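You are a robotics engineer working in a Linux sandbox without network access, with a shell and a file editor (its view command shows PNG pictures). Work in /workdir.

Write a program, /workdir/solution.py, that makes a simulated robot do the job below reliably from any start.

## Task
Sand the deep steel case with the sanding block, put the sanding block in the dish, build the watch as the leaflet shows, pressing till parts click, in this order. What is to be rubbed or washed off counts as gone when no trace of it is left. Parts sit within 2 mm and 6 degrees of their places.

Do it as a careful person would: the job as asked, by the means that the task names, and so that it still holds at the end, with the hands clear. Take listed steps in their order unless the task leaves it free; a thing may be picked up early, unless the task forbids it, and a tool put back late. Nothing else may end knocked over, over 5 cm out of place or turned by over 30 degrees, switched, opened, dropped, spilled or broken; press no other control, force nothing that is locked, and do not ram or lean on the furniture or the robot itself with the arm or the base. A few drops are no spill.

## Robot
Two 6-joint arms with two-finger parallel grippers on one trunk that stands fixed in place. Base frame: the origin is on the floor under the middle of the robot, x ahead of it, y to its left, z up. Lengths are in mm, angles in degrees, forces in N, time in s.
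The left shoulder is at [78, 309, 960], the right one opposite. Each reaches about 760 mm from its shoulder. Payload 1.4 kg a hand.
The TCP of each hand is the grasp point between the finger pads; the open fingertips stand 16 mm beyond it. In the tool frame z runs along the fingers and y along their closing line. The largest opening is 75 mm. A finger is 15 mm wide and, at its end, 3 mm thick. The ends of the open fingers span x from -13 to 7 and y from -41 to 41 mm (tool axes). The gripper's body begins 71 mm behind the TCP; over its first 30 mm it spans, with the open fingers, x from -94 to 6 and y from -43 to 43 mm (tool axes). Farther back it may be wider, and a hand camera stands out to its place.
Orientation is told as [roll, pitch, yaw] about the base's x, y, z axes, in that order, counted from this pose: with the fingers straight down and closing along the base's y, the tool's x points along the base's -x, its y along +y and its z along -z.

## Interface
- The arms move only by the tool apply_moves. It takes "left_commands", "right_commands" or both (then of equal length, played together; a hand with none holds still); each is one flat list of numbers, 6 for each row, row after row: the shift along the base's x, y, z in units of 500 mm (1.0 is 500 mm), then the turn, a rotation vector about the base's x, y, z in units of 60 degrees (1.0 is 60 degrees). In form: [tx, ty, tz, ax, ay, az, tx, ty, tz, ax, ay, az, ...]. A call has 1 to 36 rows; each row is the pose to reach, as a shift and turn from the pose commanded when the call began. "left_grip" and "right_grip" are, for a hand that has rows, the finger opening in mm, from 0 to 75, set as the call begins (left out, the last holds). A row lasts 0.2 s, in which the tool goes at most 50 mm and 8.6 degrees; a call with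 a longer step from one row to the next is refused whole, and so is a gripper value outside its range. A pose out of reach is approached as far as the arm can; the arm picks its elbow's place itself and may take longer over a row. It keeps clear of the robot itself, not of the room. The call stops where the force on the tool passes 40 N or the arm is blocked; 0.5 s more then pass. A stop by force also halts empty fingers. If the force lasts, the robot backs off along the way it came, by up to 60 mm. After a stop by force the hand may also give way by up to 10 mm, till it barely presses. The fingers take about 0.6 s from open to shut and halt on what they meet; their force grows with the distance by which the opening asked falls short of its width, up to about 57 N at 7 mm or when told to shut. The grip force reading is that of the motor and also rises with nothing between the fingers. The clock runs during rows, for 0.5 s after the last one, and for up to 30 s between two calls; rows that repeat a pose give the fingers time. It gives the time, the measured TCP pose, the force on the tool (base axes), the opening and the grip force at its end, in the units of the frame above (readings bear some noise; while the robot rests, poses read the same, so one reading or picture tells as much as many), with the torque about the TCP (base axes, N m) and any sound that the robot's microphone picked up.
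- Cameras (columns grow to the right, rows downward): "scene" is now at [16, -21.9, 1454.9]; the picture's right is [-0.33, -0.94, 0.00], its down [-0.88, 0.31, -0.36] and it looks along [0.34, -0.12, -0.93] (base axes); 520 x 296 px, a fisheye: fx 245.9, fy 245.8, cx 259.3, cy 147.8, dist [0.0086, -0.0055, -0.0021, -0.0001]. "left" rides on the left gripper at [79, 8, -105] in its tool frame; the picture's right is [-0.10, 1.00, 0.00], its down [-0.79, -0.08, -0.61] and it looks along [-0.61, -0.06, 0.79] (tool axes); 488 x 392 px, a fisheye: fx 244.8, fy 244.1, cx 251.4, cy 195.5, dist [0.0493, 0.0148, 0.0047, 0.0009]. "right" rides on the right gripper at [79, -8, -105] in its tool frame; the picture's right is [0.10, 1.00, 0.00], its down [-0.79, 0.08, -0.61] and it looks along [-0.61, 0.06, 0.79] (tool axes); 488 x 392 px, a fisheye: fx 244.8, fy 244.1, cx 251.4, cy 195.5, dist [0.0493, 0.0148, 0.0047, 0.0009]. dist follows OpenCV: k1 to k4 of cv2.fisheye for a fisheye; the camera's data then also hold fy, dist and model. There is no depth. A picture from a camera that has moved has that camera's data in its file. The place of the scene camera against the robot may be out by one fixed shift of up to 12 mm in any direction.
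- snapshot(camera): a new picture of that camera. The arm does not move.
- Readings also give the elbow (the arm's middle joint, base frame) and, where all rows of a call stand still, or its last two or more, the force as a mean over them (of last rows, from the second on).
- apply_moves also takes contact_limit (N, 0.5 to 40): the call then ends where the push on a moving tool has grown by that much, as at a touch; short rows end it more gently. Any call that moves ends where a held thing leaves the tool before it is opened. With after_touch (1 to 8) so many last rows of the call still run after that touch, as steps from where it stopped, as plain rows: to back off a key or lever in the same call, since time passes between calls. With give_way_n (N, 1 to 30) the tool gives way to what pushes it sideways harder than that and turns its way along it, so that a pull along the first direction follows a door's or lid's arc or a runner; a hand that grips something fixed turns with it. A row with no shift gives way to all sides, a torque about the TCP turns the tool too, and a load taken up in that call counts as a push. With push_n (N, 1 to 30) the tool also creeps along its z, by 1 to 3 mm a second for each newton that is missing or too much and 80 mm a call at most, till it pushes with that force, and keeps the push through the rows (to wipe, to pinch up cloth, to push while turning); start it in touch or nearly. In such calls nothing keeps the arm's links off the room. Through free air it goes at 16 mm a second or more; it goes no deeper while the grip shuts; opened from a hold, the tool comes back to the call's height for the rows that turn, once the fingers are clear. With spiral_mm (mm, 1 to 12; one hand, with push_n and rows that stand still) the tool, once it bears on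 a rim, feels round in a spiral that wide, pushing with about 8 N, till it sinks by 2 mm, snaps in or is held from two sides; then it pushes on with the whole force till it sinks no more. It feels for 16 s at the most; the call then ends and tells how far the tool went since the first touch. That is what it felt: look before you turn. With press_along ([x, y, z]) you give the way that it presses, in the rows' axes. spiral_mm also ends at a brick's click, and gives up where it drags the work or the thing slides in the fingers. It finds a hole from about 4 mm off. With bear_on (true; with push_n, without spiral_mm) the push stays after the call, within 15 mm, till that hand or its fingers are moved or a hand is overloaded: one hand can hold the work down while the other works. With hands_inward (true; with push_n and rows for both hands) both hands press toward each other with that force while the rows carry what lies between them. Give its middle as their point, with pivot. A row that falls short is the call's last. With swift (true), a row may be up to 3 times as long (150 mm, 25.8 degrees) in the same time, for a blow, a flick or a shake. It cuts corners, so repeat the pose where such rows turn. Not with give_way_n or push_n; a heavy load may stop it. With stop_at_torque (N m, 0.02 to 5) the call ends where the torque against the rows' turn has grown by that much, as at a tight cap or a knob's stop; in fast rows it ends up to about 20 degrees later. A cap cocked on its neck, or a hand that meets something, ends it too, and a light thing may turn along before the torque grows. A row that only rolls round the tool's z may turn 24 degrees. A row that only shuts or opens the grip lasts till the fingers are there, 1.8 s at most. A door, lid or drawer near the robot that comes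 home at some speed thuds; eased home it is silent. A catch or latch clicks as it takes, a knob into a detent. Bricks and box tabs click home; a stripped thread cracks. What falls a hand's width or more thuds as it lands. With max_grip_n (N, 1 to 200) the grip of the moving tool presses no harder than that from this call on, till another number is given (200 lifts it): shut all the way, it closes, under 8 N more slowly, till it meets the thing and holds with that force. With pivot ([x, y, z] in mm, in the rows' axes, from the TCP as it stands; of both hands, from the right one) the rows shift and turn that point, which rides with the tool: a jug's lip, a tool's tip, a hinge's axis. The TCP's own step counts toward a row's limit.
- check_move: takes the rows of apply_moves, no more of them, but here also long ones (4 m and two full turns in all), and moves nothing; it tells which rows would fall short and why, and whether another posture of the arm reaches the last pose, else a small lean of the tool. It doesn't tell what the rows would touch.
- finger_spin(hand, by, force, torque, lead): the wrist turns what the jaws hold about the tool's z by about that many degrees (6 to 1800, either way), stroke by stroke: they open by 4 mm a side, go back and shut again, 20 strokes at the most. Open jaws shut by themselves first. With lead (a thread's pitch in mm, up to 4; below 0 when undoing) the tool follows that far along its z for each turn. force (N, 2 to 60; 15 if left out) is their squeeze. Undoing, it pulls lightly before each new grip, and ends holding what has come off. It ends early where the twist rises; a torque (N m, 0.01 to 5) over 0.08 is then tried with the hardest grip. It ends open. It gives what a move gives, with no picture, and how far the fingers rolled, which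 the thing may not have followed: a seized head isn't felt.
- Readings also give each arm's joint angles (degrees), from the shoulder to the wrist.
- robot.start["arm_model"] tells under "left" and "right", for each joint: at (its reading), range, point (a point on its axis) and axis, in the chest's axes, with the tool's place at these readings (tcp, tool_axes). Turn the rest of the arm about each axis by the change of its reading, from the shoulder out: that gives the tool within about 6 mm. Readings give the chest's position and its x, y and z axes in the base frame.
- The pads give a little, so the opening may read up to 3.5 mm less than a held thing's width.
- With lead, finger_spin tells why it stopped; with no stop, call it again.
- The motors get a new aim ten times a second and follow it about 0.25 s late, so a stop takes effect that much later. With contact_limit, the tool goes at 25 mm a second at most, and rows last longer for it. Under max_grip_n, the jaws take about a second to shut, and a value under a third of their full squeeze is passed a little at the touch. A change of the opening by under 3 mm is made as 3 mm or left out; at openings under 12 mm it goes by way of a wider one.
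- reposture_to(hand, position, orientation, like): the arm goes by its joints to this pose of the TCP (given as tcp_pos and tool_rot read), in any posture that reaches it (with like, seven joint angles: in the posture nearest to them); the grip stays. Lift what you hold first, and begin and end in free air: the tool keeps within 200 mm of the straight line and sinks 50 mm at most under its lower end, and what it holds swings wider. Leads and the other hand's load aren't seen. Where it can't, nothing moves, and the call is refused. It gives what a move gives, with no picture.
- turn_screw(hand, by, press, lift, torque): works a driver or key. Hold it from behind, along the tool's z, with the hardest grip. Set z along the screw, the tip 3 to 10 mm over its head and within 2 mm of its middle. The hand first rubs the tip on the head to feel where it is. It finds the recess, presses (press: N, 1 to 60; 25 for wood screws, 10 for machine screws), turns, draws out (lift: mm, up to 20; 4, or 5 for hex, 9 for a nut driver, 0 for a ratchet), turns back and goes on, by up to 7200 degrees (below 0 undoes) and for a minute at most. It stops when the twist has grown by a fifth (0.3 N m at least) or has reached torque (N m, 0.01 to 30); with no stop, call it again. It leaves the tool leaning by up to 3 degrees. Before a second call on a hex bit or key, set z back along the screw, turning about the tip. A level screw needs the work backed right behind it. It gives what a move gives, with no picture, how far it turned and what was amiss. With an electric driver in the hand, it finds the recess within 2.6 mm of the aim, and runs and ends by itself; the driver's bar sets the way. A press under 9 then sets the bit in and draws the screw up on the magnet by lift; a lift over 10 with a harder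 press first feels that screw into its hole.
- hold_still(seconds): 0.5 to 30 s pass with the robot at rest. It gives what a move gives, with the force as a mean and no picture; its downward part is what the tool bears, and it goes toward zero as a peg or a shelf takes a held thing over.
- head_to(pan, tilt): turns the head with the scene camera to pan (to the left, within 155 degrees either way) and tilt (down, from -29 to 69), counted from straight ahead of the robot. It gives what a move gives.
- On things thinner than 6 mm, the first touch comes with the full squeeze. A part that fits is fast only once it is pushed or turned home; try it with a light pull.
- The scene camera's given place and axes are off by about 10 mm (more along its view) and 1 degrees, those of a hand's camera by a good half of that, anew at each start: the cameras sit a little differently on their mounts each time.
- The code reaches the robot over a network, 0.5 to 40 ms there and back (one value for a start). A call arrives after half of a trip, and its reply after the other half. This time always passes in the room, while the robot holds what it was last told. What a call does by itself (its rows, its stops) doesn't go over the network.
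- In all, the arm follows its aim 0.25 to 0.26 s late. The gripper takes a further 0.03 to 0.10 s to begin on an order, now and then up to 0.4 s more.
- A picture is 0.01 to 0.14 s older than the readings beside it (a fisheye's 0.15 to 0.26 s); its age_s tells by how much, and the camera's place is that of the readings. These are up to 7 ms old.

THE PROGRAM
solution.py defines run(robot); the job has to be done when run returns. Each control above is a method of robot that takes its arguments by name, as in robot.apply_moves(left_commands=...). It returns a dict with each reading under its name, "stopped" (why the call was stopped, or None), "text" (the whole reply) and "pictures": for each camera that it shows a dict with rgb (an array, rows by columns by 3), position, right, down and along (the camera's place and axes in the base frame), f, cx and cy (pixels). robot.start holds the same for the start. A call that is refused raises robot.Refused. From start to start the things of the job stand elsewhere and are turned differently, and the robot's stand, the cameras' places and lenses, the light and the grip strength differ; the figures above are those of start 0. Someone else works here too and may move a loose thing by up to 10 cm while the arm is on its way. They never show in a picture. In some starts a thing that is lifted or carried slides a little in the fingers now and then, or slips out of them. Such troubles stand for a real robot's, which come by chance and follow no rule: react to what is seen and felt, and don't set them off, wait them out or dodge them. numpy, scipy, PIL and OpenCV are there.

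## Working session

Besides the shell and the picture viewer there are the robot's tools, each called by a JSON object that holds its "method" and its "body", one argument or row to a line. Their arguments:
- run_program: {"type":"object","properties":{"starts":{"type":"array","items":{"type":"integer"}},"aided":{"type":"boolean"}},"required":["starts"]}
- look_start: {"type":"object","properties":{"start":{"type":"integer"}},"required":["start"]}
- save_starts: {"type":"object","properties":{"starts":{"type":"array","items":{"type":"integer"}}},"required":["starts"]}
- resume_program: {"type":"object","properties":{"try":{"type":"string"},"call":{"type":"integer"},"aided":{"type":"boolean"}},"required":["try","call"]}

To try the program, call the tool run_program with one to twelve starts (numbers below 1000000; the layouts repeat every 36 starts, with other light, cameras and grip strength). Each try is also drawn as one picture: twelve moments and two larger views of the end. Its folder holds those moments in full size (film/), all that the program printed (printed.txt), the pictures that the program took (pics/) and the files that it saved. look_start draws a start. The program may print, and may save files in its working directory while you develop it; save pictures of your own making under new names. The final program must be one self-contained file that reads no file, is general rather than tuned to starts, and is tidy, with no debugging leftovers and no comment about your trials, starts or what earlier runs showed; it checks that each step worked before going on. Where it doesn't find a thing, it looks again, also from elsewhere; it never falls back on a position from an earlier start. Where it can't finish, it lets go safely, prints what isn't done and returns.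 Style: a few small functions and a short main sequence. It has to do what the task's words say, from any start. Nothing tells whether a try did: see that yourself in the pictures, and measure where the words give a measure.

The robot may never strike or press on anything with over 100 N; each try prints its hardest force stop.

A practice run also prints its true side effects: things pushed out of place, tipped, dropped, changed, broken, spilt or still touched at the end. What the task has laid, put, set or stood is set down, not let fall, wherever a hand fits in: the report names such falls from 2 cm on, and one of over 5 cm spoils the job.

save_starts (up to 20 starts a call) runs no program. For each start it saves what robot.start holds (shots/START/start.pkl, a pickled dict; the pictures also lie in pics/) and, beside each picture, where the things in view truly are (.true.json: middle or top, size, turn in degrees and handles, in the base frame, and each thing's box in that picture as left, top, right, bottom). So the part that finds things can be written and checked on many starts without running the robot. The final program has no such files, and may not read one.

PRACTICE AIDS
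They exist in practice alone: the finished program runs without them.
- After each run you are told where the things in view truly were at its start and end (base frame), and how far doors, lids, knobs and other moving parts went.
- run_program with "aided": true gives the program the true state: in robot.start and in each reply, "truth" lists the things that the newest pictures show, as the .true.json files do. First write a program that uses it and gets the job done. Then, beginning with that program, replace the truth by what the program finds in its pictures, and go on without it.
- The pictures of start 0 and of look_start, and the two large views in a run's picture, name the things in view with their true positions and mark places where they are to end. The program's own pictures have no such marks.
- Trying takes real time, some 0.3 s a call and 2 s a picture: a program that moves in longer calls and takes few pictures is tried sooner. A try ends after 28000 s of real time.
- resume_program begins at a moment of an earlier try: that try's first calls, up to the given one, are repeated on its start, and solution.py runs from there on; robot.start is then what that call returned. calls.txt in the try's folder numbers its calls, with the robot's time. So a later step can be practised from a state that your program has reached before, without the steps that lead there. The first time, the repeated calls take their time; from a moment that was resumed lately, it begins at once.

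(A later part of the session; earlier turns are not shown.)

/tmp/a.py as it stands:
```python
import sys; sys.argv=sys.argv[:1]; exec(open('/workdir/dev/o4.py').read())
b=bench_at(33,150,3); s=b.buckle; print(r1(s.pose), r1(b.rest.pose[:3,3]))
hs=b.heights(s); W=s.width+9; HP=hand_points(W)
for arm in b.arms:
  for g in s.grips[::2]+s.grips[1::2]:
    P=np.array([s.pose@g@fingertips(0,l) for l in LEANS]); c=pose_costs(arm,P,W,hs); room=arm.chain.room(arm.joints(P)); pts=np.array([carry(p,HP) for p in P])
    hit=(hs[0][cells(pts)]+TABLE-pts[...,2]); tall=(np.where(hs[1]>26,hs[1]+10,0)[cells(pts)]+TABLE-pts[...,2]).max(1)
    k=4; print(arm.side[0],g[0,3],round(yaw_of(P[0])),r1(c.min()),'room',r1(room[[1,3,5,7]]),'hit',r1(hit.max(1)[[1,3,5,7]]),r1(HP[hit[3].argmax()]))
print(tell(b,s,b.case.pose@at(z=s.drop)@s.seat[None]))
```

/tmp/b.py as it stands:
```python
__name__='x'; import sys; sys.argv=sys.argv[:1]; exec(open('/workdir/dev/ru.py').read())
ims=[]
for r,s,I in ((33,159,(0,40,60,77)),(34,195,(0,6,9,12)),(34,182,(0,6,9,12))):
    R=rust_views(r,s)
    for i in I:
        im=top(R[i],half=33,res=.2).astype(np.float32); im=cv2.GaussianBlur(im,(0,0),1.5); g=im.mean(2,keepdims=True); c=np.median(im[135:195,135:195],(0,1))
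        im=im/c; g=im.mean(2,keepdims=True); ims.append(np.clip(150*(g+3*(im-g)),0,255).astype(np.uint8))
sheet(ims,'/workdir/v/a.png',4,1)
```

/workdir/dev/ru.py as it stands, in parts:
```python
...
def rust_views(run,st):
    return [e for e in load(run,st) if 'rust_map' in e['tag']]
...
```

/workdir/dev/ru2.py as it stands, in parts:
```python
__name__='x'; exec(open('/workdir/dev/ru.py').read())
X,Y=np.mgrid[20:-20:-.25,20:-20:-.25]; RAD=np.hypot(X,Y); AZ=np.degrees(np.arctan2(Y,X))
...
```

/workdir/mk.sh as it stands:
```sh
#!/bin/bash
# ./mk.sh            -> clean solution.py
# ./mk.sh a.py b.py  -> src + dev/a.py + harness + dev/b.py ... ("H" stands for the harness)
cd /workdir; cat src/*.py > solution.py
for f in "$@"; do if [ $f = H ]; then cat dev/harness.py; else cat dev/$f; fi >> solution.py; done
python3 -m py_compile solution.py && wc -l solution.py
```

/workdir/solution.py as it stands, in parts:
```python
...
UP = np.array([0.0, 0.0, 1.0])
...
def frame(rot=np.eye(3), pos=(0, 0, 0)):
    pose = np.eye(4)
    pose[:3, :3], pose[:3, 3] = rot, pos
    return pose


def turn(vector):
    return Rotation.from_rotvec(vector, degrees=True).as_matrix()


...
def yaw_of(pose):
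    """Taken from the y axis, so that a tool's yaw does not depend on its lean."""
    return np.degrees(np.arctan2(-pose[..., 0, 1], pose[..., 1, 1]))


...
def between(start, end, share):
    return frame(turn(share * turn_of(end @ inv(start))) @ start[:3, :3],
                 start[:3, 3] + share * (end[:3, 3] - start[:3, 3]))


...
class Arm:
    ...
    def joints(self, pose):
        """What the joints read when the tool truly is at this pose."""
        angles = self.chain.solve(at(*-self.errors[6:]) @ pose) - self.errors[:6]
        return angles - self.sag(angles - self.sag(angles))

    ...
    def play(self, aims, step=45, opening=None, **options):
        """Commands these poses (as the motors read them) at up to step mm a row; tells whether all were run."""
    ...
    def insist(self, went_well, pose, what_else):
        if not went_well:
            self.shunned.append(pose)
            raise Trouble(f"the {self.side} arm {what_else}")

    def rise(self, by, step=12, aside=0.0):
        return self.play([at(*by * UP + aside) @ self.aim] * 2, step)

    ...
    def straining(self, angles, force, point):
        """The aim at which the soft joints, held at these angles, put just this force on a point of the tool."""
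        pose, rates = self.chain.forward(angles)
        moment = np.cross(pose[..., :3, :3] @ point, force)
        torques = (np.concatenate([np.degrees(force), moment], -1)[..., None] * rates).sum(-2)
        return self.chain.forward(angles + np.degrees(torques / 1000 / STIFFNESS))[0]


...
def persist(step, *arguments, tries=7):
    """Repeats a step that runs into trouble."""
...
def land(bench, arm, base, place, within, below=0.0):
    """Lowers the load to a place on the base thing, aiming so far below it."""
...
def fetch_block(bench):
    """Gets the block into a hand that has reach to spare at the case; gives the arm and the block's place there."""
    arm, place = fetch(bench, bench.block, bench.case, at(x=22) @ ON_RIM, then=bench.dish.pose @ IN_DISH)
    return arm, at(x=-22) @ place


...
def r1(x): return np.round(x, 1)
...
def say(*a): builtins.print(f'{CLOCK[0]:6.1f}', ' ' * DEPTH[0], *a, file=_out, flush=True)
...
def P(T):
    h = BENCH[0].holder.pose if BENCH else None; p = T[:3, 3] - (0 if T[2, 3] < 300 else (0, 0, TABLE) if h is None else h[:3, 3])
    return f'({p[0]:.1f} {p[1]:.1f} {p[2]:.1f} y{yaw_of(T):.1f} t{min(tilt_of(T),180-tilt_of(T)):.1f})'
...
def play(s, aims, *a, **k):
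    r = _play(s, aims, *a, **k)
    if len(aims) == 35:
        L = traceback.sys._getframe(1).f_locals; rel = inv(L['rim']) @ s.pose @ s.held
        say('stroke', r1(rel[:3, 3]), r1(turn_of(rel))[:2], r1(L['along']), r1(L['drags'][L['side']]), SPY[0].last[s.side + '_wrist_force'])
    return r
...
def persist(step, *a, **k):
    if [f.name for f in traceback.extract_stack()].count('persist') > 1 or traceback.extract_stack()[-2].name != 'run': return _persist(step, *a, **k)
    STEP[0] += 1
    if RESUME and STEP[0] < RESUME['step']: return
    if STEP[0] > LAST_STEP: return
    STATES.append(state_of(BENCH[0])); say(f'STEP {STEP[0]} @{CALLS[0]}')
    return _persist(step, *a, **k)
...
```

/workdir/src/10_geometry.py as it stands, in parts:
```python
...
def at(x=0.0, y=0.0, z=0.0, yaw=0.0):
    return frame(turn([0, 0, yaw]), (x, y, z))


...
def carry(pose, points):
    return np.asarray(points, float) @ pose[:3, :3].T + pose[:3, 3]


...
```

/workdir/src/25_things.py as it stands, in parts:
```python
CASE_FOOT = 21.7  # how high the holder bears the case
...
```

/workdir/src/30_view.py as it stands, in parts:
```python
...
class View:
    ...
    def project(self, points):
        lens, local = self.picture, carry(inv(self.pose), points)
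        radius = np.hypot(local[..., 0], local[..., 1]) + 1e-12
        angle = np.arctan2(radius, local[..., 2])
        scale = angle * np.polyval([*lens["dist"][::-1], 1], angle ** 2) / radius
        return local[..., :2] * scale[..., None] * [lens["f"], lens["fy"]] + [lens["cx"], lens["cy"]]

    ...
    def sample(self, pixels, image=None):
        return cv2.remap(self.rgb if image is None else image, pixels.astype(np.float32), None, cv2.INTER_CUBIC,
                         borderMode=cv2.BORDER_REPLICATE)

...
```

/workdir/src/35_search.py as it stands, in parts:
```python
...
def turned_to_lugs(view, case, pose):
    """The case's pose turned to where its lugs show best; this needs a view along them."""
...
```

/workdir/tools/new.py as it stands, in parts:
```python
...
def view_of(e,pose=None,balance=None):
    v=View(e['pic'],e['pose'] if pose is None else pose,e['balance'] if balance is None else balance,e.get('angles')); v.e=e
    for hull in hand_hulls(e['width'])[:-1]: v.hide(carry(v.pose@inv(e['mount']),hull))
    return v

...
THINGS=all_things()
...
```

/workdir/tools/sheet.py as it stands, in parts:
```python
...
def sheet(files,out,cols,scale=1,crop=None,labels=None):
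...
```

```bash
cd /workdir && for s in 222 226 249; do echo == $s; grep -n 'load q\|RUST\|  case' runs/035_start$s/log.txt | sed 's/  */ /g' | awk '/RUST/{n++} n<8' | grep -B2 'RUST' | grep -v '^--' | cut -c1-220 | sed 's/look #[0-9]* //; s/holder [0-9.]* shift \[[^]]*\]//' | head -21; done
```

```text
== 222
38: 154.8 right (-44.1 14.9 101.2 y89.3 t19.9)  | load q 1.00 d [0.2 0 -0.1][0 -0.1 -0.2] at (-44.3 10.0 92.2 y89.4 t1.2) T[-44 10 92..115 y89 t0] E[-0.4 0.2 -0.9 0.4d]
39: 154.8 case (0.0 0.0 21.7 y-0.0 t0.0) T[2 0 22..33 y-90 t0] E[0.0 0.0 -0.4 0.0d]
41: 154.8 RUST 1.0
60: 244.9 right (-43.9 14.9 95.4 y89.5 t19.7)  | load q 0.95 d [0.3 0.1 0.2][-0.1 0.7 -0.3] at (-44.3 10.7 86.2 y89.1 t2.1) T[-44 11 85..109 y89 t2] E[-0.4 0.1 0.2 0.1d]
61: 244.9 case (0.0 0.0 21.7 y5.5 t0.0) T[3 0 22..33 y-87 t0] E[-1.0 0.2 -0.4 2.5d]
63: 244.9 RUST 0.37
80: 331.3 right (-45.2 14.9 95.6 y89.7 t19.8)  | load q 0.95 d [0.1 -0.4 0.1][-0.9 2.8 0.1] at (-45.2 10.9 86.3 y89.4 t4.8) T[-45 10 85..111 y89 t5] E[-0.4 1.8 -0.7 0.4d]
81: 331.3 case (0.0 0.0 21.7 y-1.5 t0.0) T[2 1 22..33 y-92 t0] E[-0.0 -1.1 -0.4 0.5d]
83: 331.3 RUST 0.21
100: 419.7 right (-45.3 15.0 98.2 y89.6 t19.6)  | load q 1.00 d [0.3 0.2 0.7][0.5 1.3 0] at (-45.4 11.2 89.7 y89.1 t6.5) T[-45 10 89..116 y89 t7] E[-0.6 2.5 -1.4 0.1d]
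101: 419.7 case (0.0 0.0 21.7 y7.5 t0.0) T[2 2 22..33 y-82 t0] E[-0.0 -1.7 -0.4 -0.5d]
103: 419.7 RUST 0.06
120: 511.6 right (-44.8 13.8 95.3 y89.5 t19.4)  | load q 0.95 d [-0.9 -0.2 0.9][-0.5 3.9 -0.1] at (-44.9 8.9 87.9 y89.1 t10.8) T[-44 7 87..117 y89 t11] E[-1.1 4.0 -3.3 0.1d]
121: 511.6 case (0.0 0.0 21.7 y-6.0 t0.0) T[2 0 22..33 y-96 t0] E[-0.0 -0.2 -0.4 0.0d]
123: 511.6 RUST 0.01
140: 604.7 right (-46.2 16.3 98.5 y90.0 t20.0)  | load q 0.96 d [0.4 0.1 0.4][0.3 1.9 0.1] at (-46.4 11.6 91.6 y89.7 t12.0) T[-46 10 90..121 y90 t12] E[-0.6 3.9 -3.6 -0.3d]
141: 604.7 case (0.0 0.0 21.7 y3.0 t0.0) T[3 0 22..33 y-88 t0] E[-1.0 0.1 -0.4 1.0d]
143: 604.7 RUST 0.01
160: 696.9 right (-46.7 16.0 99.4 y89.7 t19.7)  | load q 0.95 d [0.8 0 0.4][0.1 2.2 0.1] at (-46.9 11.8 93.0 y89.5 t14.6) T[-47 9 91..124 y89 t15] E[-0.0 5.5 -4.3 0.5d]
161: 696.9 case (0.0 0.0 21.7 y1.5 t0.0) T[3 1 22..33 y-89 t0] E[-1.0 -0.9 -0.4 0.5d]
163: 696.9 RUST 0.01
== 226
40: 160.3 right (-24.9 18.3 78.0 y104.7 t8.3)  | load q 1.00 d [0.1 -0 -0.1][0 -0.2 -0] at (-24.3 14.9 71.3 y-74.9 t0.4) T[-24 12 73..96 y105 t1] E[-0.5 2.8 -1.7 0.1d]
41: 160.3 case (0.0 0.0 21.7 y-0.0 t0.0) T[2 0 22..33 y-90 t0] E[0.0 0.0 -0.4 0.0d]
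43: 160.3 RUST 1.0
60: 249.5 right (-22.6 15.0 76.4 y104.4 t7.8)  | load q 0.95 d [-0.6 -0.7 0.5][-1.2 -3.9 -0.2] at (-22.9 11.9 70.0 y-75.3 t4.3) T[-21 9 72..98 y105 t5] E[-2.0 3.8 -4.0 -0.3d]
61: 249.5 case (0.0 0.0 21.7 y-5.5 t0.0) T[3 0 22..33 y-96 t0] E[-1.0 -0.2 -0.4 0.5d]
63: 249.5 RUST 0.23
80: 335.9 right (-24.5 14.6 73.7 y104.5 t7.8)  | load q 0.95 d [-0.3 -0 0.5][-0.1 -0.4 -0.2] at (-24.7 11.6 67.9 y-75.0 t5.2) T[-23 9 69..96 y105 t6] E[-2.0 3.6 -3.2 -0.0d]
81: 335.9 case (0.0 0.0 21.7 y1.0 t0.0) T[3 0 22..33 y-89 t0] E[-1.0 0.0 -0.4 0.0d]
83: 335.9 RUST 0.07
100: 422.1 right (-24.3 14.5 73.8 y104.5 t8.0)  | load q 0.90 d [-0.3 0.1 0.4][-0 -0.5 -0.2] at (-24.6 11.6 68.4 y-75.2 t6.0) T[-23 9 69..97 y105 t8] E[-1.7 3.7 -3.6 -0.2d]
101: 422.1 case (0.0 0.0 21.7 y-5.0 t0.0) T[3 0 22..33 y-95 t0] E[-1.0 -0.2 -0.4 0.0d]
103: 422.1 RUST 0.04
122: 516.4 right (-23.7 15.0 77.1 y104.7 t8.1)  | load q 0.92 d [-0.4 0.3 0.2][0.7 -1.3 -0.3] at (-23.7 12.1 71.7 y-74.8 t7.8) T[-23 9 72..101 y105 t9] E[-1.2 4.6 -3.4 0.2d]
123: 516.4 case (0.0 0.0 21.7 y1.0 t0.0) T[3 0 22..33 y-89 t0] E[-1.0 0.0 -0.4 0.0d]
125: 516.4 RUST 0.04
144: 609.9 right (-23.5 17.7 77.6 y104.8 t8.2)  | load q 0.82 d [-0 -0 0.2][0 -0.1 -0.4] at (-23.7 14.5 72.6 y-75.0 t8.1) T[-23 12 72..103 y105 t11] E[-1.1 4.0 -4.5 -0.0d]
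145: 609.9 case (0.0 0.0 21.7 y-4.0 t0.0) T[3 0 22..33 y-94 t0] E[-1.0 -0.2 -0.4 0.0d]
147: 609.9 RUST 0.04
== 249
40: 159.9 right (-28.4 29.9 88.2 y89.4 t14.0)  | load q 0.98 d [2.6 1.2 -1.3][1.9 1.4 -0.2] at (-27.4 27.1 79.0 y-91.4 t13.7) T[-30 25 72..106 y-90 t16] E[1.9 -0.5 0.7 -1.4d]
41: 159.9 case (0.0 0.0 21.7 y0.5 t0.0) T[2 0 22..33 y-90 t0] E[-0.0 0.0 -0.4 0.5d]
43: 159.9 RUST 1.0
62: 265.4 right (-27.0 30.0 88.4 y89.4 t13.9)  | load q 0.97 d [-0.3 -0 -0.2][0.1 -0.7 -0.2] at (-26.0 28.2 78.8 y-91.4 t13.5) T[-28 24 73..106 y-90 t13] E[1.2 1.7 0.5 -1.4d]
63: 265.4 case (0.0 0.0 21.7 y-3.0 t0.0) T[2 1 22..33 y-93 t0] E[-0.0 -1.1 -0.4 0.0d]
65: 265.4 RUST 0.24
82: 365.2 right (-27.9 28.8 86.1 y89.2 t13.9)  | load q 0.92 d [-0 0 -0][-0 0.1 -0.2] at (-27.0 27.3 76.1 y-91.5 t13.2) T[-29 23 71..103 y-91 t13] E[1.2 1.8 -0.2 -0.5d]
83: 365.2 case (0.0 0.0 21.7 y3.5 t0.0) T[2 0 22..33 y-86 t0] E[-0.0 0.1 -0.4 -0.5d]
85: 365.2 RUST 0.06
104: 471.3 right (-28.6 29.1 86.5 y89.4 t14.0)  | load q 0.95 d [-0 -0 -0.1][-0.1 -0.3 -0.2] at (-27.9 27.9 76.3 y-91.5 t13.2) T[-30 24 71..103 y-90 t13] E[1.4 1.4 -0.0 -1.5d]
105: 471.3 case (0.0 0.0 21.7 y-4.0 t0.0) T[2 0 22..33 y-94 t0] E[-0.0 -0.2 -0.4 0.0d]
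107: 471.3 RUST 0.05
124: 571.5 right (-27.9 29.4 88.4 y89.3 t13.8)  | load q 0.95 d [-0.1 -0 -0][-0.1 -0.2 -0.1] at (-27.3 28.3 78.0 y-91.4 t12.8) T[-29 24 74..105 y-90 t12] E[1.0 1.9 -1.2 -1.4d]
125: 571.5 case (0.0 0.0 21.7 y-3.0 t0.0) T[2 0 22..33 y-93 t0] E[-0.0 -0.1 -0.4 0.0d]
127: 571.5 RUST 0.03
144: 670.6 right (-28.4 27.3 84.6 y89.5 t13.7)  | load q 0.97 d [0 -0 0.1][-0.1 0.1 0] at (-27.9 26.1 74.2 y-91.0 t12.5) T[-30 22 70..102 y-90 t12] E[1.5 1.8 -1.1 -1.0d]
145: 670.6 case (0.0 0.0 21.7 y3.5 t0.0) T[2 0 22..33 y-86 t0] E[-0.0 0.1 -0.4 -0.5d]
147: 670.6 RUST 0.02
```

```bash
cd /workdir && ./ev 35 222 249 226 239 233 220 | cut -c1-140
```

```text
== 222
 0 STEP 1 @0
 92.8 STEP 2 @29
 92.8 STEP 3 @29
 696.9 STEP 4 @200
 730.5 STEP 5 @218
 790 STEP 6 @256
 854.5 STEP 7 @298
 913.6 TR before case 3,-1 y-87 t0 z22..33 | dial 0,-1 y-88 t0 z24..31 | glass 0,-1 y-110 t0 z33..38
 932.8 TEXT ['heard: snap'] [-0.1, 0.3, 21.3] width 9.6
 937.1 TR after clicks 1 case 2,0 y-87 t0 z22..33 | dial 0,-1 y-88 t0 z24..31 | glass 0,-1 y-110 t0 z32..37
 937.1 STEP 8 @357
== 249
 0 STEP 1 @0
 90.6 STEP 2 @30
 90.6 STEP 3 @30
 670.6 STEP 4 @196
 703.1 STEP 5 @213
 760.5 STEP 6 @248
 813 STEP 7 @280
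 868.2 TR before case 2,1 y-86 t0 z22..33 | dial 0,0 y-86 t0 z24..31 | glass 0,1 y-90 t0 z33..38
 881.6 TEXT ['heard: snap'] [-2.1, 3.6, 16.4] width 8.2
 885.8 TR after clicks 1 case 2,1 y-86 t0 z22..33 | dial 0,0 y-86 t0 z24..31 | glass 0,1 y-90 t0 z32..37
 885.8 STEP 8 @332
== 226
 0 STEP 1 @0
 88 STEP 2 @30
 88 STEP 3 @30
 609.9 STEP 4 @186
 638.5 STEP 5 @202
 847.6 STEP 6 @337
 961.7 STEP 7 @406
1047.3 TR before case 2,0 y-94 t0 z22..33 | dial -1,0 y-94 t0 z24..31 | glass 0,0 y-62 t0 z33..38
1097.6 TEXT ['heard: snap'] [2.6, 1.2, 29.6] width 7.1
1103 TR after clicks 1 case 2,0 y-94 t0 z22..33 | dial -1,0 y-94 t0 z24..31 | glass -1,0 y-62 t0 z32..37
1103 STEP 8 @489
1147.2 TR before case 2,0 y-94 t0 z22..33 | dial -1,0 y-94 t0 z24..31 | glass -1,0 y-62 t0 z32..37 | bezel -1,0 y177 t0 z32..39
1170.1 TEXT ['heard: snap'] [1.3, 0.5, 22.1] width 39.7
1174.9 TR after clicks 1 case 2,0 y-94 t0 z22..33 | dial -1,0 y-94 t0 z24..31 | glass -1,0 y-62 t0 z32..37 | bezel -1,0 y177 t0 z31..38
1174.9 STEP 9 @539
1305.7 PRINT the fingers missed the buckle strap
1415.2 TR before case 2,1 y-93 t0 z22..33 | dial 0,1 y-93 t0 z24..31 | glass 0,1 y-60 t0 z32..37 | bezel 0,1 y179 t0 z31..38 | buckle 3,67 y
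1436.8 TEXT ['heard: snap', 'stopped in row 2 (left hand): the arm was blocked (hand on something outside); the commanded pose is now the me
1439.3 TR after clicks 1 case 2,1 y-93 t0 z22..33 | dial 0,1 y-93 t0 z24..31 | glass 0,1 y-61 t0 z32..37 | bezel 0,1 y179 t0 z31..38 | buckl
1439.3 STEP 10 @661
== 239
 0 STEP 1 @0
 96.9 STEP 2 @31
 179 STEP 3 @63
== 233
 0 STEP 1 @0
 84.4 STEP 2 @30
 84.4 STEP 3 @30
== 220
 0 STEP 1 @0
 84.4 STEP 2 @29
 84.4 STEP 3 @29
```

```bash
cd /workdir && cat dev/ru.py | head -30; cat dev/ru3.py | head -30; python3 dev/ru.py 35 0,1,2,3,4,5 222 249 226
```

```text
# ru.py RUN START n : rust views, top-down
exec(open('/workdir/tools/new.py').read())
def rust_views(run,st):
    return [e for e in load(run,st) if 'rust_map' in e['tag']]
def top(e,half=26,res=.2,z=2.6):
    v=view_of(e); x,y=np.mgrid[half:-half:-res,half:-half:-res]; C=e['things']['holder']@at(z=CASE_FOOT)
    return np.clip(255*(v.sample(v.project(carry(C,np.dstack([x,y,0*x+z])))).clip(0)[...,::-1]/255.)**.8,0,255).astype(np.uint8)
if __name__=='__main__':
    ims=[];lab=[]
    for st in map(int,sys.argv[3:]):
        R=rust_views(int(sys.argv[1]),st); I=[int(i) for i in sys.argv[2].split(',')]
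        for i in I: i=min(i,len(R)-1); im=top(R[i],res=.24); cv2.putText(im,f'{st}:{i} {R[i]["clock"]:.0f}s',(3,14),0,.5,(0,0,255),1); ims.append(im)
    sheet(ims,'/workdir/v/a.png',len(I),1)
import sys; A=sys.argv[1:]; sys.argv=sys.argv[:1]
exec(open('/workdir/dev/ru2.py').read())
ims=[]
for st in map(int,A[1:]):
    R=rust_views(int(A[0]),st); MM=[rmap(e) for e in R]; M=[m[0] for m in MM]; ref=M[0]
    for i in (0,1,2,3,4,6,8,10,12): ims.append(cv2.resize(np.clip(128+M[min(i,len(M)-1)]*1200,0,255).astype(np.uint8),(150,150))[...,None].repeat(3,2))
sheet(ims,'/workdir/v/a.png',9,1)
```

View /workdir/v/a.png

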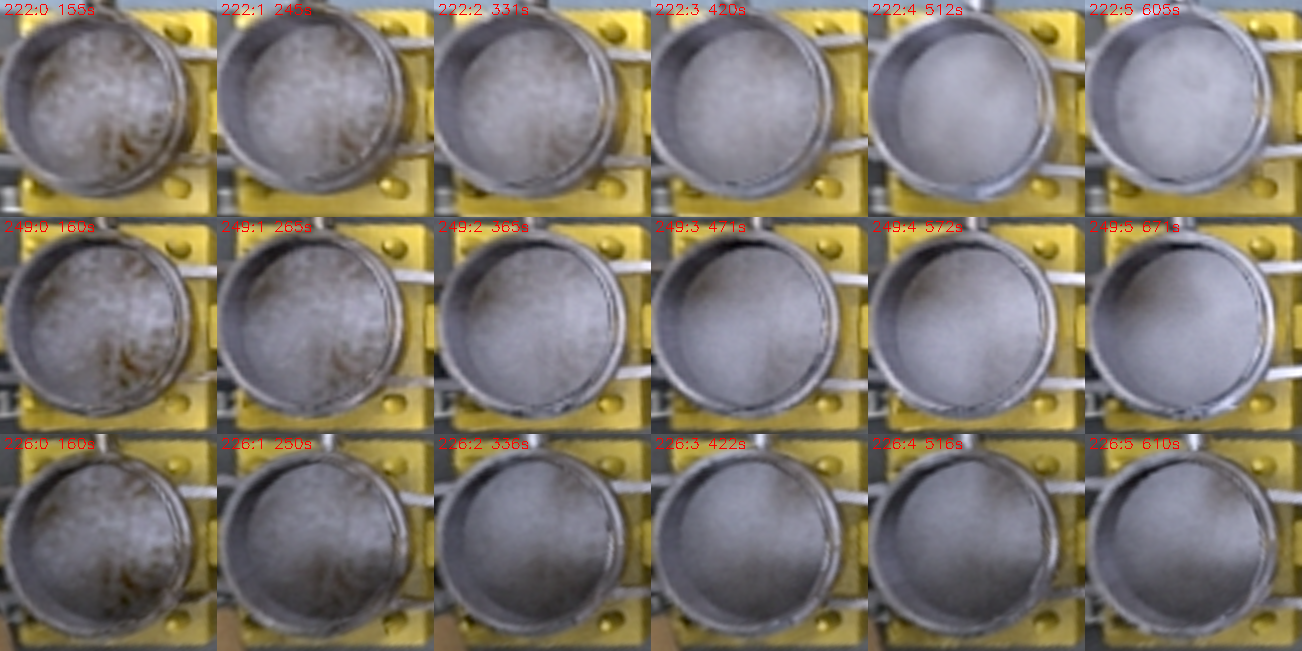

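```bash
cd /workdir && cat > dev/ru4.py <<'E'
# ru4.py RUN START... : big, contrast-stretched first / later rust views
import sys; A=sys.argv[1:]; sys.argv=sys.argv[:1]
exec(open('/workdir/dev/ru.py').read().split("if __name__")[0])
ims=[]
for st in map(int,A[1:]):
    R=rust_views(int(A[0]),st)
    for i in (0,2,3,len(R)-1):
        e=R[min(i,len(R)-1)]; v=view_of(e); x,y=np.mgrid[19:-19:-.125,19:-19:-.125]; C=e['things']['holder']@at(z=CASE_FOOT)
        im=np.log(v.sample(v.project(carry(C,np.dstack([x,y,0*x+2.8])))).clip(1))
        im=cv2.GaussianBlur(im,(0,0),3); g=im.mean(2,keepdims=True); c=im-g; c-=np.median(c[100:200,100:200],(0,1))
        g=g-cv2.GaussianBlur(g,(0,0),30)[...,None]
        im=np.clip(128+g*600+c*700,0,255).astype(np.uint8)[...,::-1].copy(); cv2.putText(im,f'{st}:{i}',(3,14),0,.5,(0,0,255),1); ims.append(im)
sheet(ims,'/workdir/v/a.png',4,1)
E
python3 dev/ru4.py 35 222 249 226
```

```text
(no output)
```

View /workdir/v/a.png

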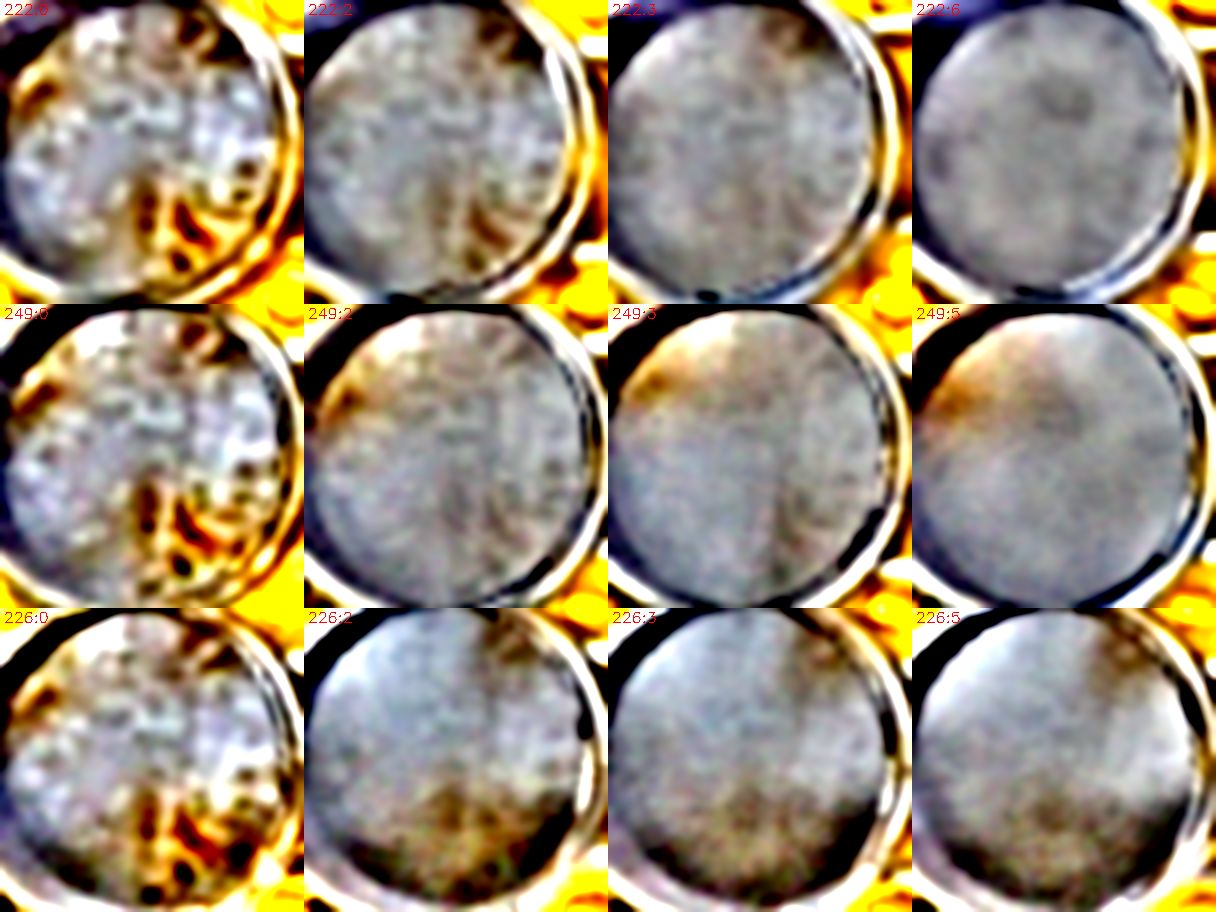

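```bash
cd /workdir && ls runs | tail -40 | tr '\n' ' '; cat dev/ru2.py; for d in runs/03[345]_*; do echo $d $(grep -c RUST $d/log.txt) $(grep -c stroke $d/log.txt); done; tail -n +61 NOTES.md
```

```text
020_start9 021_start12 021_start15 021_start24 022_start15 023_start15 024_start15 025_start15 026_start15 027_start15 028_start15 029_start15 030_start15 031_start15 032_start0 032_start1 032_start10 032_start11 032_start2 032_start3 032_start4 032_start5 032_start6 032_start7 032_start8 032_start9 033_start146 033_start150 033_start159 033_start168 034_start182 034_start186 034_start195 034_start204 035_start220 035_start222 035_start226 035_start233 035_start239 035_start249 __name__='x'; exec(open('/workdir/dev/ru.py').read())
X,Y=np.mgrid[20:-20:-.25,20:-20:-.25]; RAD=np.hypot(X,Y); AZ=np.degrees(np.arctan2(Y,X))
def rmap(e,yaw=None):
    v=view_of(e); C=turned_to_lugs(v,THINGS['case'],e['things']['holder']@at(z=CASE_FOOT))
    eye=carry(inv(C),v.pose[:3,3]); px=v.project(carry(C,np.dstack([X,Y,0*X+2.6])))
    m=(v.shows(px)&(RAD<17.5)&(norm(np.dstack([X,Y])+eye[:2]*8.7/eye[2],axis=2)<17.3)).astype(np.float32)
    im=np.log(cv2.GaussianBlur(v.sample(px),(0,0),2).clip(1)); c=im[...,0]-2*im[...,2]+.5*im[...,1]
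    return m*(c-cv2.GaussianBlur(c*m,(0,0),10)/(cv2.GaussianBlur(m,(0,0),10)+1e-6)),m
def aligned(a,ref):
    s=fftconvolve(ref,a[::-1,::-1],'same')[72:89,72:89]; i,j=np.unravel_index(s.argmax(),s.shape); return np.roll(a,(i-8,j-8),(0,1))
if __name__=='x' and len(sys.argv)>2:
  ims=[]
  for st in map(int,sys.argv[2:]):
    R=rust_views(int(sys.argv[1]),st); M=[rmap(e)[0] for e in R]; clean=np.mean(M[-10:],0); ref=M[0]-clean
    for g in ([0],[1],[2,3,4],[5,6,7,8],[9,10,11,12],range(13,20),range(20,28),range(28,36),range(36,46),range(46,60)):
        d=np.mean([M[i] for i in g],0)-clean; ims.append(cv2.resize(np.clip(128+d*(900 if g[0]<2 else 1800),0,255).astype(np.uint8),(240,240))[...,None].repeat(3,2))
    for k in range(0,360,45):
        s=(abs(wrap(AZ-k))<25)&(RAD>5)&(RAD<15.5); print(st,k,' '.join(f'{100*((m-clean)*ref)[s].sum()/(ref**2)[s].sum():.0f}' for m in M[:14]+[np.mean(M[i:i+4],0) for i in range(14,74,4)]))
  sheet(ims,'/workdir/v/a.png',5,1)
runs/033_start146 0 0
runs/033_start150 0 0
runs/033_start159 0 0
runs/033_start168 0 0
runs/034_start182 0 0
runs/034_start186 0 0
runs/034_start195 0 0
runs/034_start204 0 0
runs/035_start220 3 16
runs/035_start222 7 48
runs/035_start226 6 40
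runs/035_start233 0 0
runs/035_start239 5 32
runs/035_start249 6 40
```

```bash
cd /workdir && ls -la runs/03[34]_*/ | head -60; head -c 600 runs/034_start182/log.txt; ls dev
```

```text
runs/033_start146/:
total 68004
drwxr-xr-x  4 agent agent     4096 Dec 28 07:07 .
drwxr-xr-x 87 agent agent     4096 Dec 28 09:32 ..
-rw-r--r--  1 agent agent    19198 Jan  1  1970 calls.txt
drwxr-xr-x  2 agent agent     4096 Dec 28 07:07 film
-rw-r--r--  1 agent agent  1335993 Jan  1  1970 film.png
-rw-r--r--  1 agent agent 67958054 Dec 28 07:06 log.pkl
-rw-r--r--  1 agent agent    45406 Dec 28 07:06 log.txt
drwxr-xr-x  2 agent agent    12288 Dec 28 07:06 pics
-rw-r--r--  1 agent agent      538 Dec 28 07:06 printed.txt
-rw-r--r--  1 agent agent    84813 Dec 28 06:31 solution.py
-rw-r--r--  1 agent agent   145871 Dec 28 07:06 states.pkl

runs/033_start150/:
total 177636
drwxr-xr-x  4 agent agent      4096 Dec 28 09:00 .
drwxr-xr-x 87 agent agent      4096 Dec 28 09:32 ..
-rw-r--r--  1 agent agent     60621 Jan  1  1970 calls.txt
drwxr-xr-x  2 agent agent      4096 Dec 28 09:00 film
-rw-r--r--  1 agent agent   1410621 Jan  1  1970 film.png
-rw-r--r--  1 agent agent 180096419 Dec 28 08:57 log.pkl
-rw-r--r--  1 agent agent    108982 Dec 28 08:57 log.txt
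drwxr-xr-x  2 agent agent     20480 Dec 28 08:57 pics
-rw-r--r--  1 agent agent       415 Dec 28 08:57 printed.txt
-rw-r--r--  1 agent agent     84813 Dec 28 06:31 solution.py
-rw-r--r--  1 agent agent     87633 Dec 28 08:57 states.pkl

runs/033_start159/:
total 175440
drwxr-xr-x  4 agent agent      4096 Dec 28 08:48 .
drwxr-xr-x 87 agent agent      4096 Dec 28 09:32 ..
-rw-r--r--  1 agent agent     58980 Jan  1  1970 calls.txt
drwxr-xr-x  2 agent agent      4096 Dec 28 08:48 film
-rw-r--r--  1 agent agent   1373529 Jan  1  1970 film.png
-rw-r--r--  1 agent agent 177870118 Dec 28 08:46 log.pkl
-rw-r--r--  1 agent agent    107080 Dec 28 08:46 log.txt
drwxr-xr-x  2 agent agent     24576 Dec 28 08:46 pics
-rw-r--r--  1 agent agent       415 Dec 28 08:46 printed.txt
-rw-r--r--  1 agent agent     84813 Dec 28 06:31 solution.py
-rw-r--r--  1 agent agent     87633 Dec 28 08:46 states.pkl

runs/033_start168/:
total 124096
drwxr-xr-x  4 agent agent      4096 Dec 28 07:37 .
drwxr-xr-x 87 agent agent      4096 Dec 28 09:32 ..
-rw-r--r--  1 agent agent     37230 Jan  1  1970 calls.txt
drwxr-xr-x  2 agent agent      4096 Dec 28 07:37 film
-rw-r--r--  1 agent agent   1407472 Jan  1  1970 film.png
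-rw-r--r--  1 agent agent 125130195 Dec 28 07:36 log.pkl
-rw-r--r--  1 agent agent     75696 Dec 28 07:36 log.txt
drwxr-xr-x  2 agent agent     20480 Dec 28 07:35 pics
-rw-r--r--  1 agent agent       342 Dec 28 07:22 printed.txt
-rw-r--r--  1 agent agent     84813 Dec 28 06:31 solution.py
-rw-r--r--  1 agent agent    286215 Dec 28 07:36 states.pkl

runs/034_start182/:
total 37768
drwxr-xr-x  4 agent agent     4096 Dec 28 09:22 .
drwxr-xr-x 87 agent agent     4096 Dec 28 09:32 ..
   0.0  STEP 1 @0
   0.0  > survey @0
  18.8   look #0 left (-85.6 41.3 123.8 y17.4 t7.6) holder 0.83 shift [1.2 -5.6 -3.9]
  24.9   look #1 left (-11.8 123.8 127.5 y0.8 t18.6) holder 0.86 shift [-1.1 -4.1 2.4]
  29.7   look #2 left (-85.6 187.4 125.7 y0.1 t7.7) holder 0.88 shift [0.2 -2.6 1.9]
  35.0   look #3 left (-163.8 40.7 127.7 y-0.1 t7.6) holder 0.86 shift [0.8 0.4 0.6]
  59.4   look #4 right (-54.9 -35.3 145.3 y-0.9 t19.5) holder 0.91 shift [-4.1 -15.4 2.2]
  66.8   look #5 right (-165.3 -130.1 125.1 y0.0 t7.8) holder 0.91 shift [0 0 0]
  72.9   look #6 right (-141.9 -301.7 126.1 y0.1an1.py
an2.py
arm0.py
ba.py
ba2.py
ba4.pkl
board4.pkl
cal1.py
cal2.py
cal3.py
cal4.py
cal5.py
cam.py
caseviews.pkl
core0.py
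core1.py
core2.py
cy0.py
cy1.py
e1.py
e10.py
e11.py
e12.py
e13.py
e2.py
e3.py
e4.py
e5.py
e6.py
e7.py
e8.py
e9.py
fing4.pkl
geom0.py
harness.py
holder4.pkl
kin.py
ld0.py
ld1.py
lib0.py
loadviews.pkl
m1.pkl
m1.py
m2.py
m3.py
nosand.py
o1.py
o2.py
o3.npy
o3.py
o4.py
ortho.py
p1.py
p2.py
p3.py
p4.py
p5.py
p6.py
p7.py
p8.py
p9.py
prof.py
pv.py
ru.py
ru2.py
ru3.py
ru4.py
rust.py
s1.py
s2.py
s3.py
s4.py
s5.py
s6.py
s7.py
s8.py
src_old1
strapviews.pkl
survey15.pkl
survey15b.pkl
survey15c.pkl
t1.py
t2.py
t3.py
t4.py
tie1.py
views24.pkl
vis.py
x1.py
x2.py
x3.py
x4.py
yaws.py
```

```bash
cd /workdir && cat > dev/ru5.py <<'E'
# ru5.py RUN:START:i,j-k,... : stretched floor views in the case's frame (groups are averaged)
import sys; A=sys.argv[1:]; sys.argv=sys.argv[:1]
exec(open('/workdir/dev/ru.py').read().split("if __name__")[0])
def floor(e,half=19,res=.2):
    v=view_of(e); x,y=np.mgrid[half:-half:-res,half:-half:-res]; C=turned_to_lugs(v,THINGS['case'],e['things']['holder']@at(z=CASE_FOOT))
    return np.log(v.sample(v.project(carry(C,np.dstack([x,y,0*x+2.8])))).clip(1))
def stretch(im):
    n=len(im); im=cv2.GaussianBlur(im,(0,0),n/110); g=im.mean(2,keepdims=True); c=im-g; c-=np.median(c[n//3:-n//3,n//3:-n//3],(0,1))
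    g=g-cv2.GaussianBlur(g,(0,0),n/10)[...,None]
    return np.clip(128+g*600+c*700,0,255).astype(np.uint8)[...,::-1].copy()
if __name__=='__main__' and A:
  ims=[]
  for a in A:
    run,st,groups=a.split(':'); R=rust_views(int(run),int(st)); groups=groups.split(',')
    for g in groups:
        i,j=(list(map(int,g.split('-')))*2)[:2]; i=min(i,len(R)-1)
        im=stretch(np.mean([floor(e) for e in R[i:j+1]],0)); cv2.putText(im,f'{st}:{g}',(3,14),0,.5,(0,0,255),1); ims.append(im)
  sheet(ims,'/workdir/v/a.png',len(groups),1)
E
python3 dev/ru5.py 33:150:0,1,2-3,4-7,8-15,16-30,40-60 33:159:0,1,2-3,4-7,8-15,16-30,40-60 33:168:0,1,2-3,4-7,8-12,13-20,21-30 34:182:0,1,2,3,4,5-7,8-12 34:186:0,1,2,3,4,5-7,8-12 34:195:0,1,2,3,4,5-7,8-12 34:204:0,1,2,3,4,5-7,8-12
```

```text
(no output)
```

View /workdir/v/a.png

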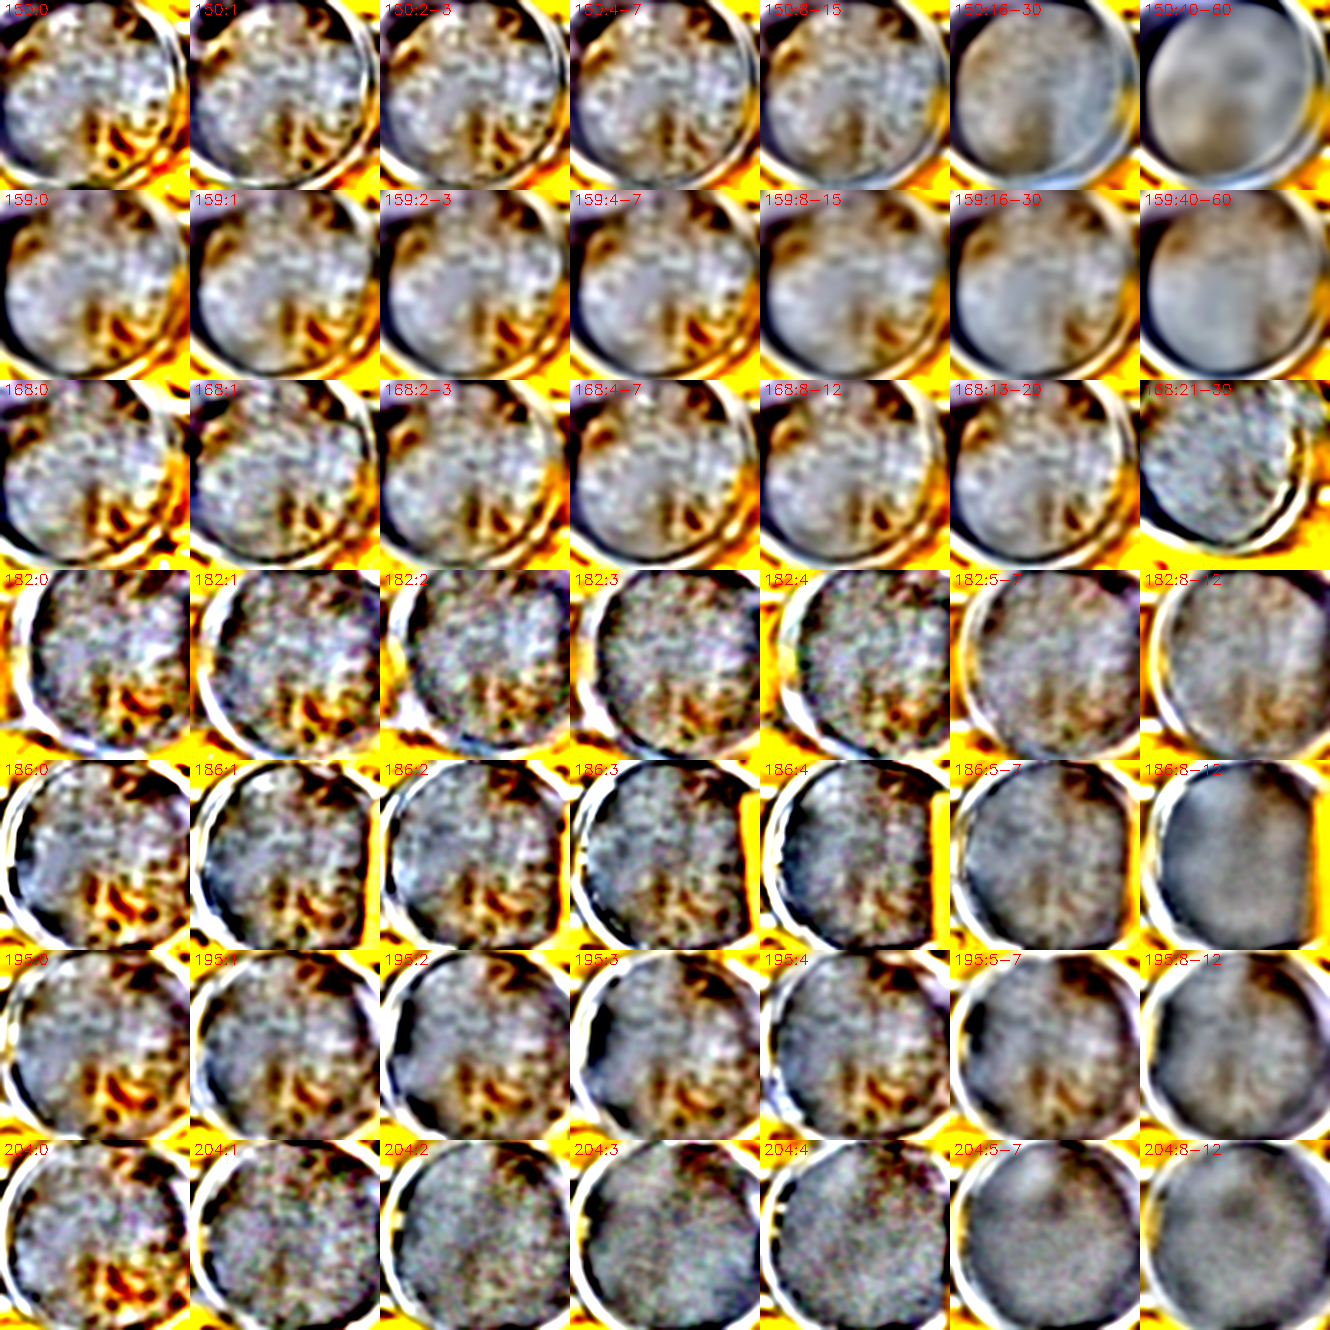

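```bash
cd /workdir
cat > dev/x5.py <<'E'

def rub(arm, rim, ends, roll=4.0, force=12.0, reach=12.0):
    def aim(side, end):
        pose = rim @ frame(turn([roll * side, end, 0]), (np.sign(end) * 3, reach * side, 0)) @ inv(arm.held)
        return arm.straining(arm.joints(pose), rim[:3, :3] @ [along, side * drags[side], -force], carry(arm.held, (np.sign(end) * 12, -side * 12, 0)))

    sole, touch = arm.held[:3, 3], arm.aim
    along, drags, side = 0.0, {1: force / 3, -1: force / 3, 0: 0}, 1
    free = arm.play([arm.straining(arm.angles, -force * UP, sole)], 12)
    for end in ends:
        aims = [arm.aim]
        for _ in range(7):
            side = -side
            aims += [between(aims[-1], aim(side, end), share) for share in (.25, .5, .75, 1, 1)]
        free = free and arm.play(aims[1:], 48)
        x, y, _ = carry(inv(rim) @ arm.pose, sole)
        along = np.clip(along + .08 * (3 * np.sign(end) - x), -2, 2)
        drags[side] = np.clip(drags[side] + .06 * (reach - side * y), 2, 6.5)
    free = free and arm.play([aim(0, 0)] * 2, 12) and arm.play([touch], 12)
    arm.rise(20)
    arm.insist(free, arm.pose, "was stopped while it sanded")


def sand(bench):
    persist(fetch_block, bench)
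    persist(rust_map, bench)
    for end in (3, -3, 3, -3, 3, -3):
        arm, place = fetch_block(bench)
        land(bench, arm, bench.case, place, (2, 2, 4), 1.5)
        say('ROUND', end, 'block yaw', r1(yaw_of(bench.case.pose @ place)), arm.side, P(arm.pose))
        rub(arm, bench.case.pose @ place, [end] * 4)
        persist(rust_map, bench)
E
./mk.sh x5.py H; echo 'LAST_STEP=3; CLOCK_LIMIT=700' >> solution.py
```

```text
1717 solution.py
```

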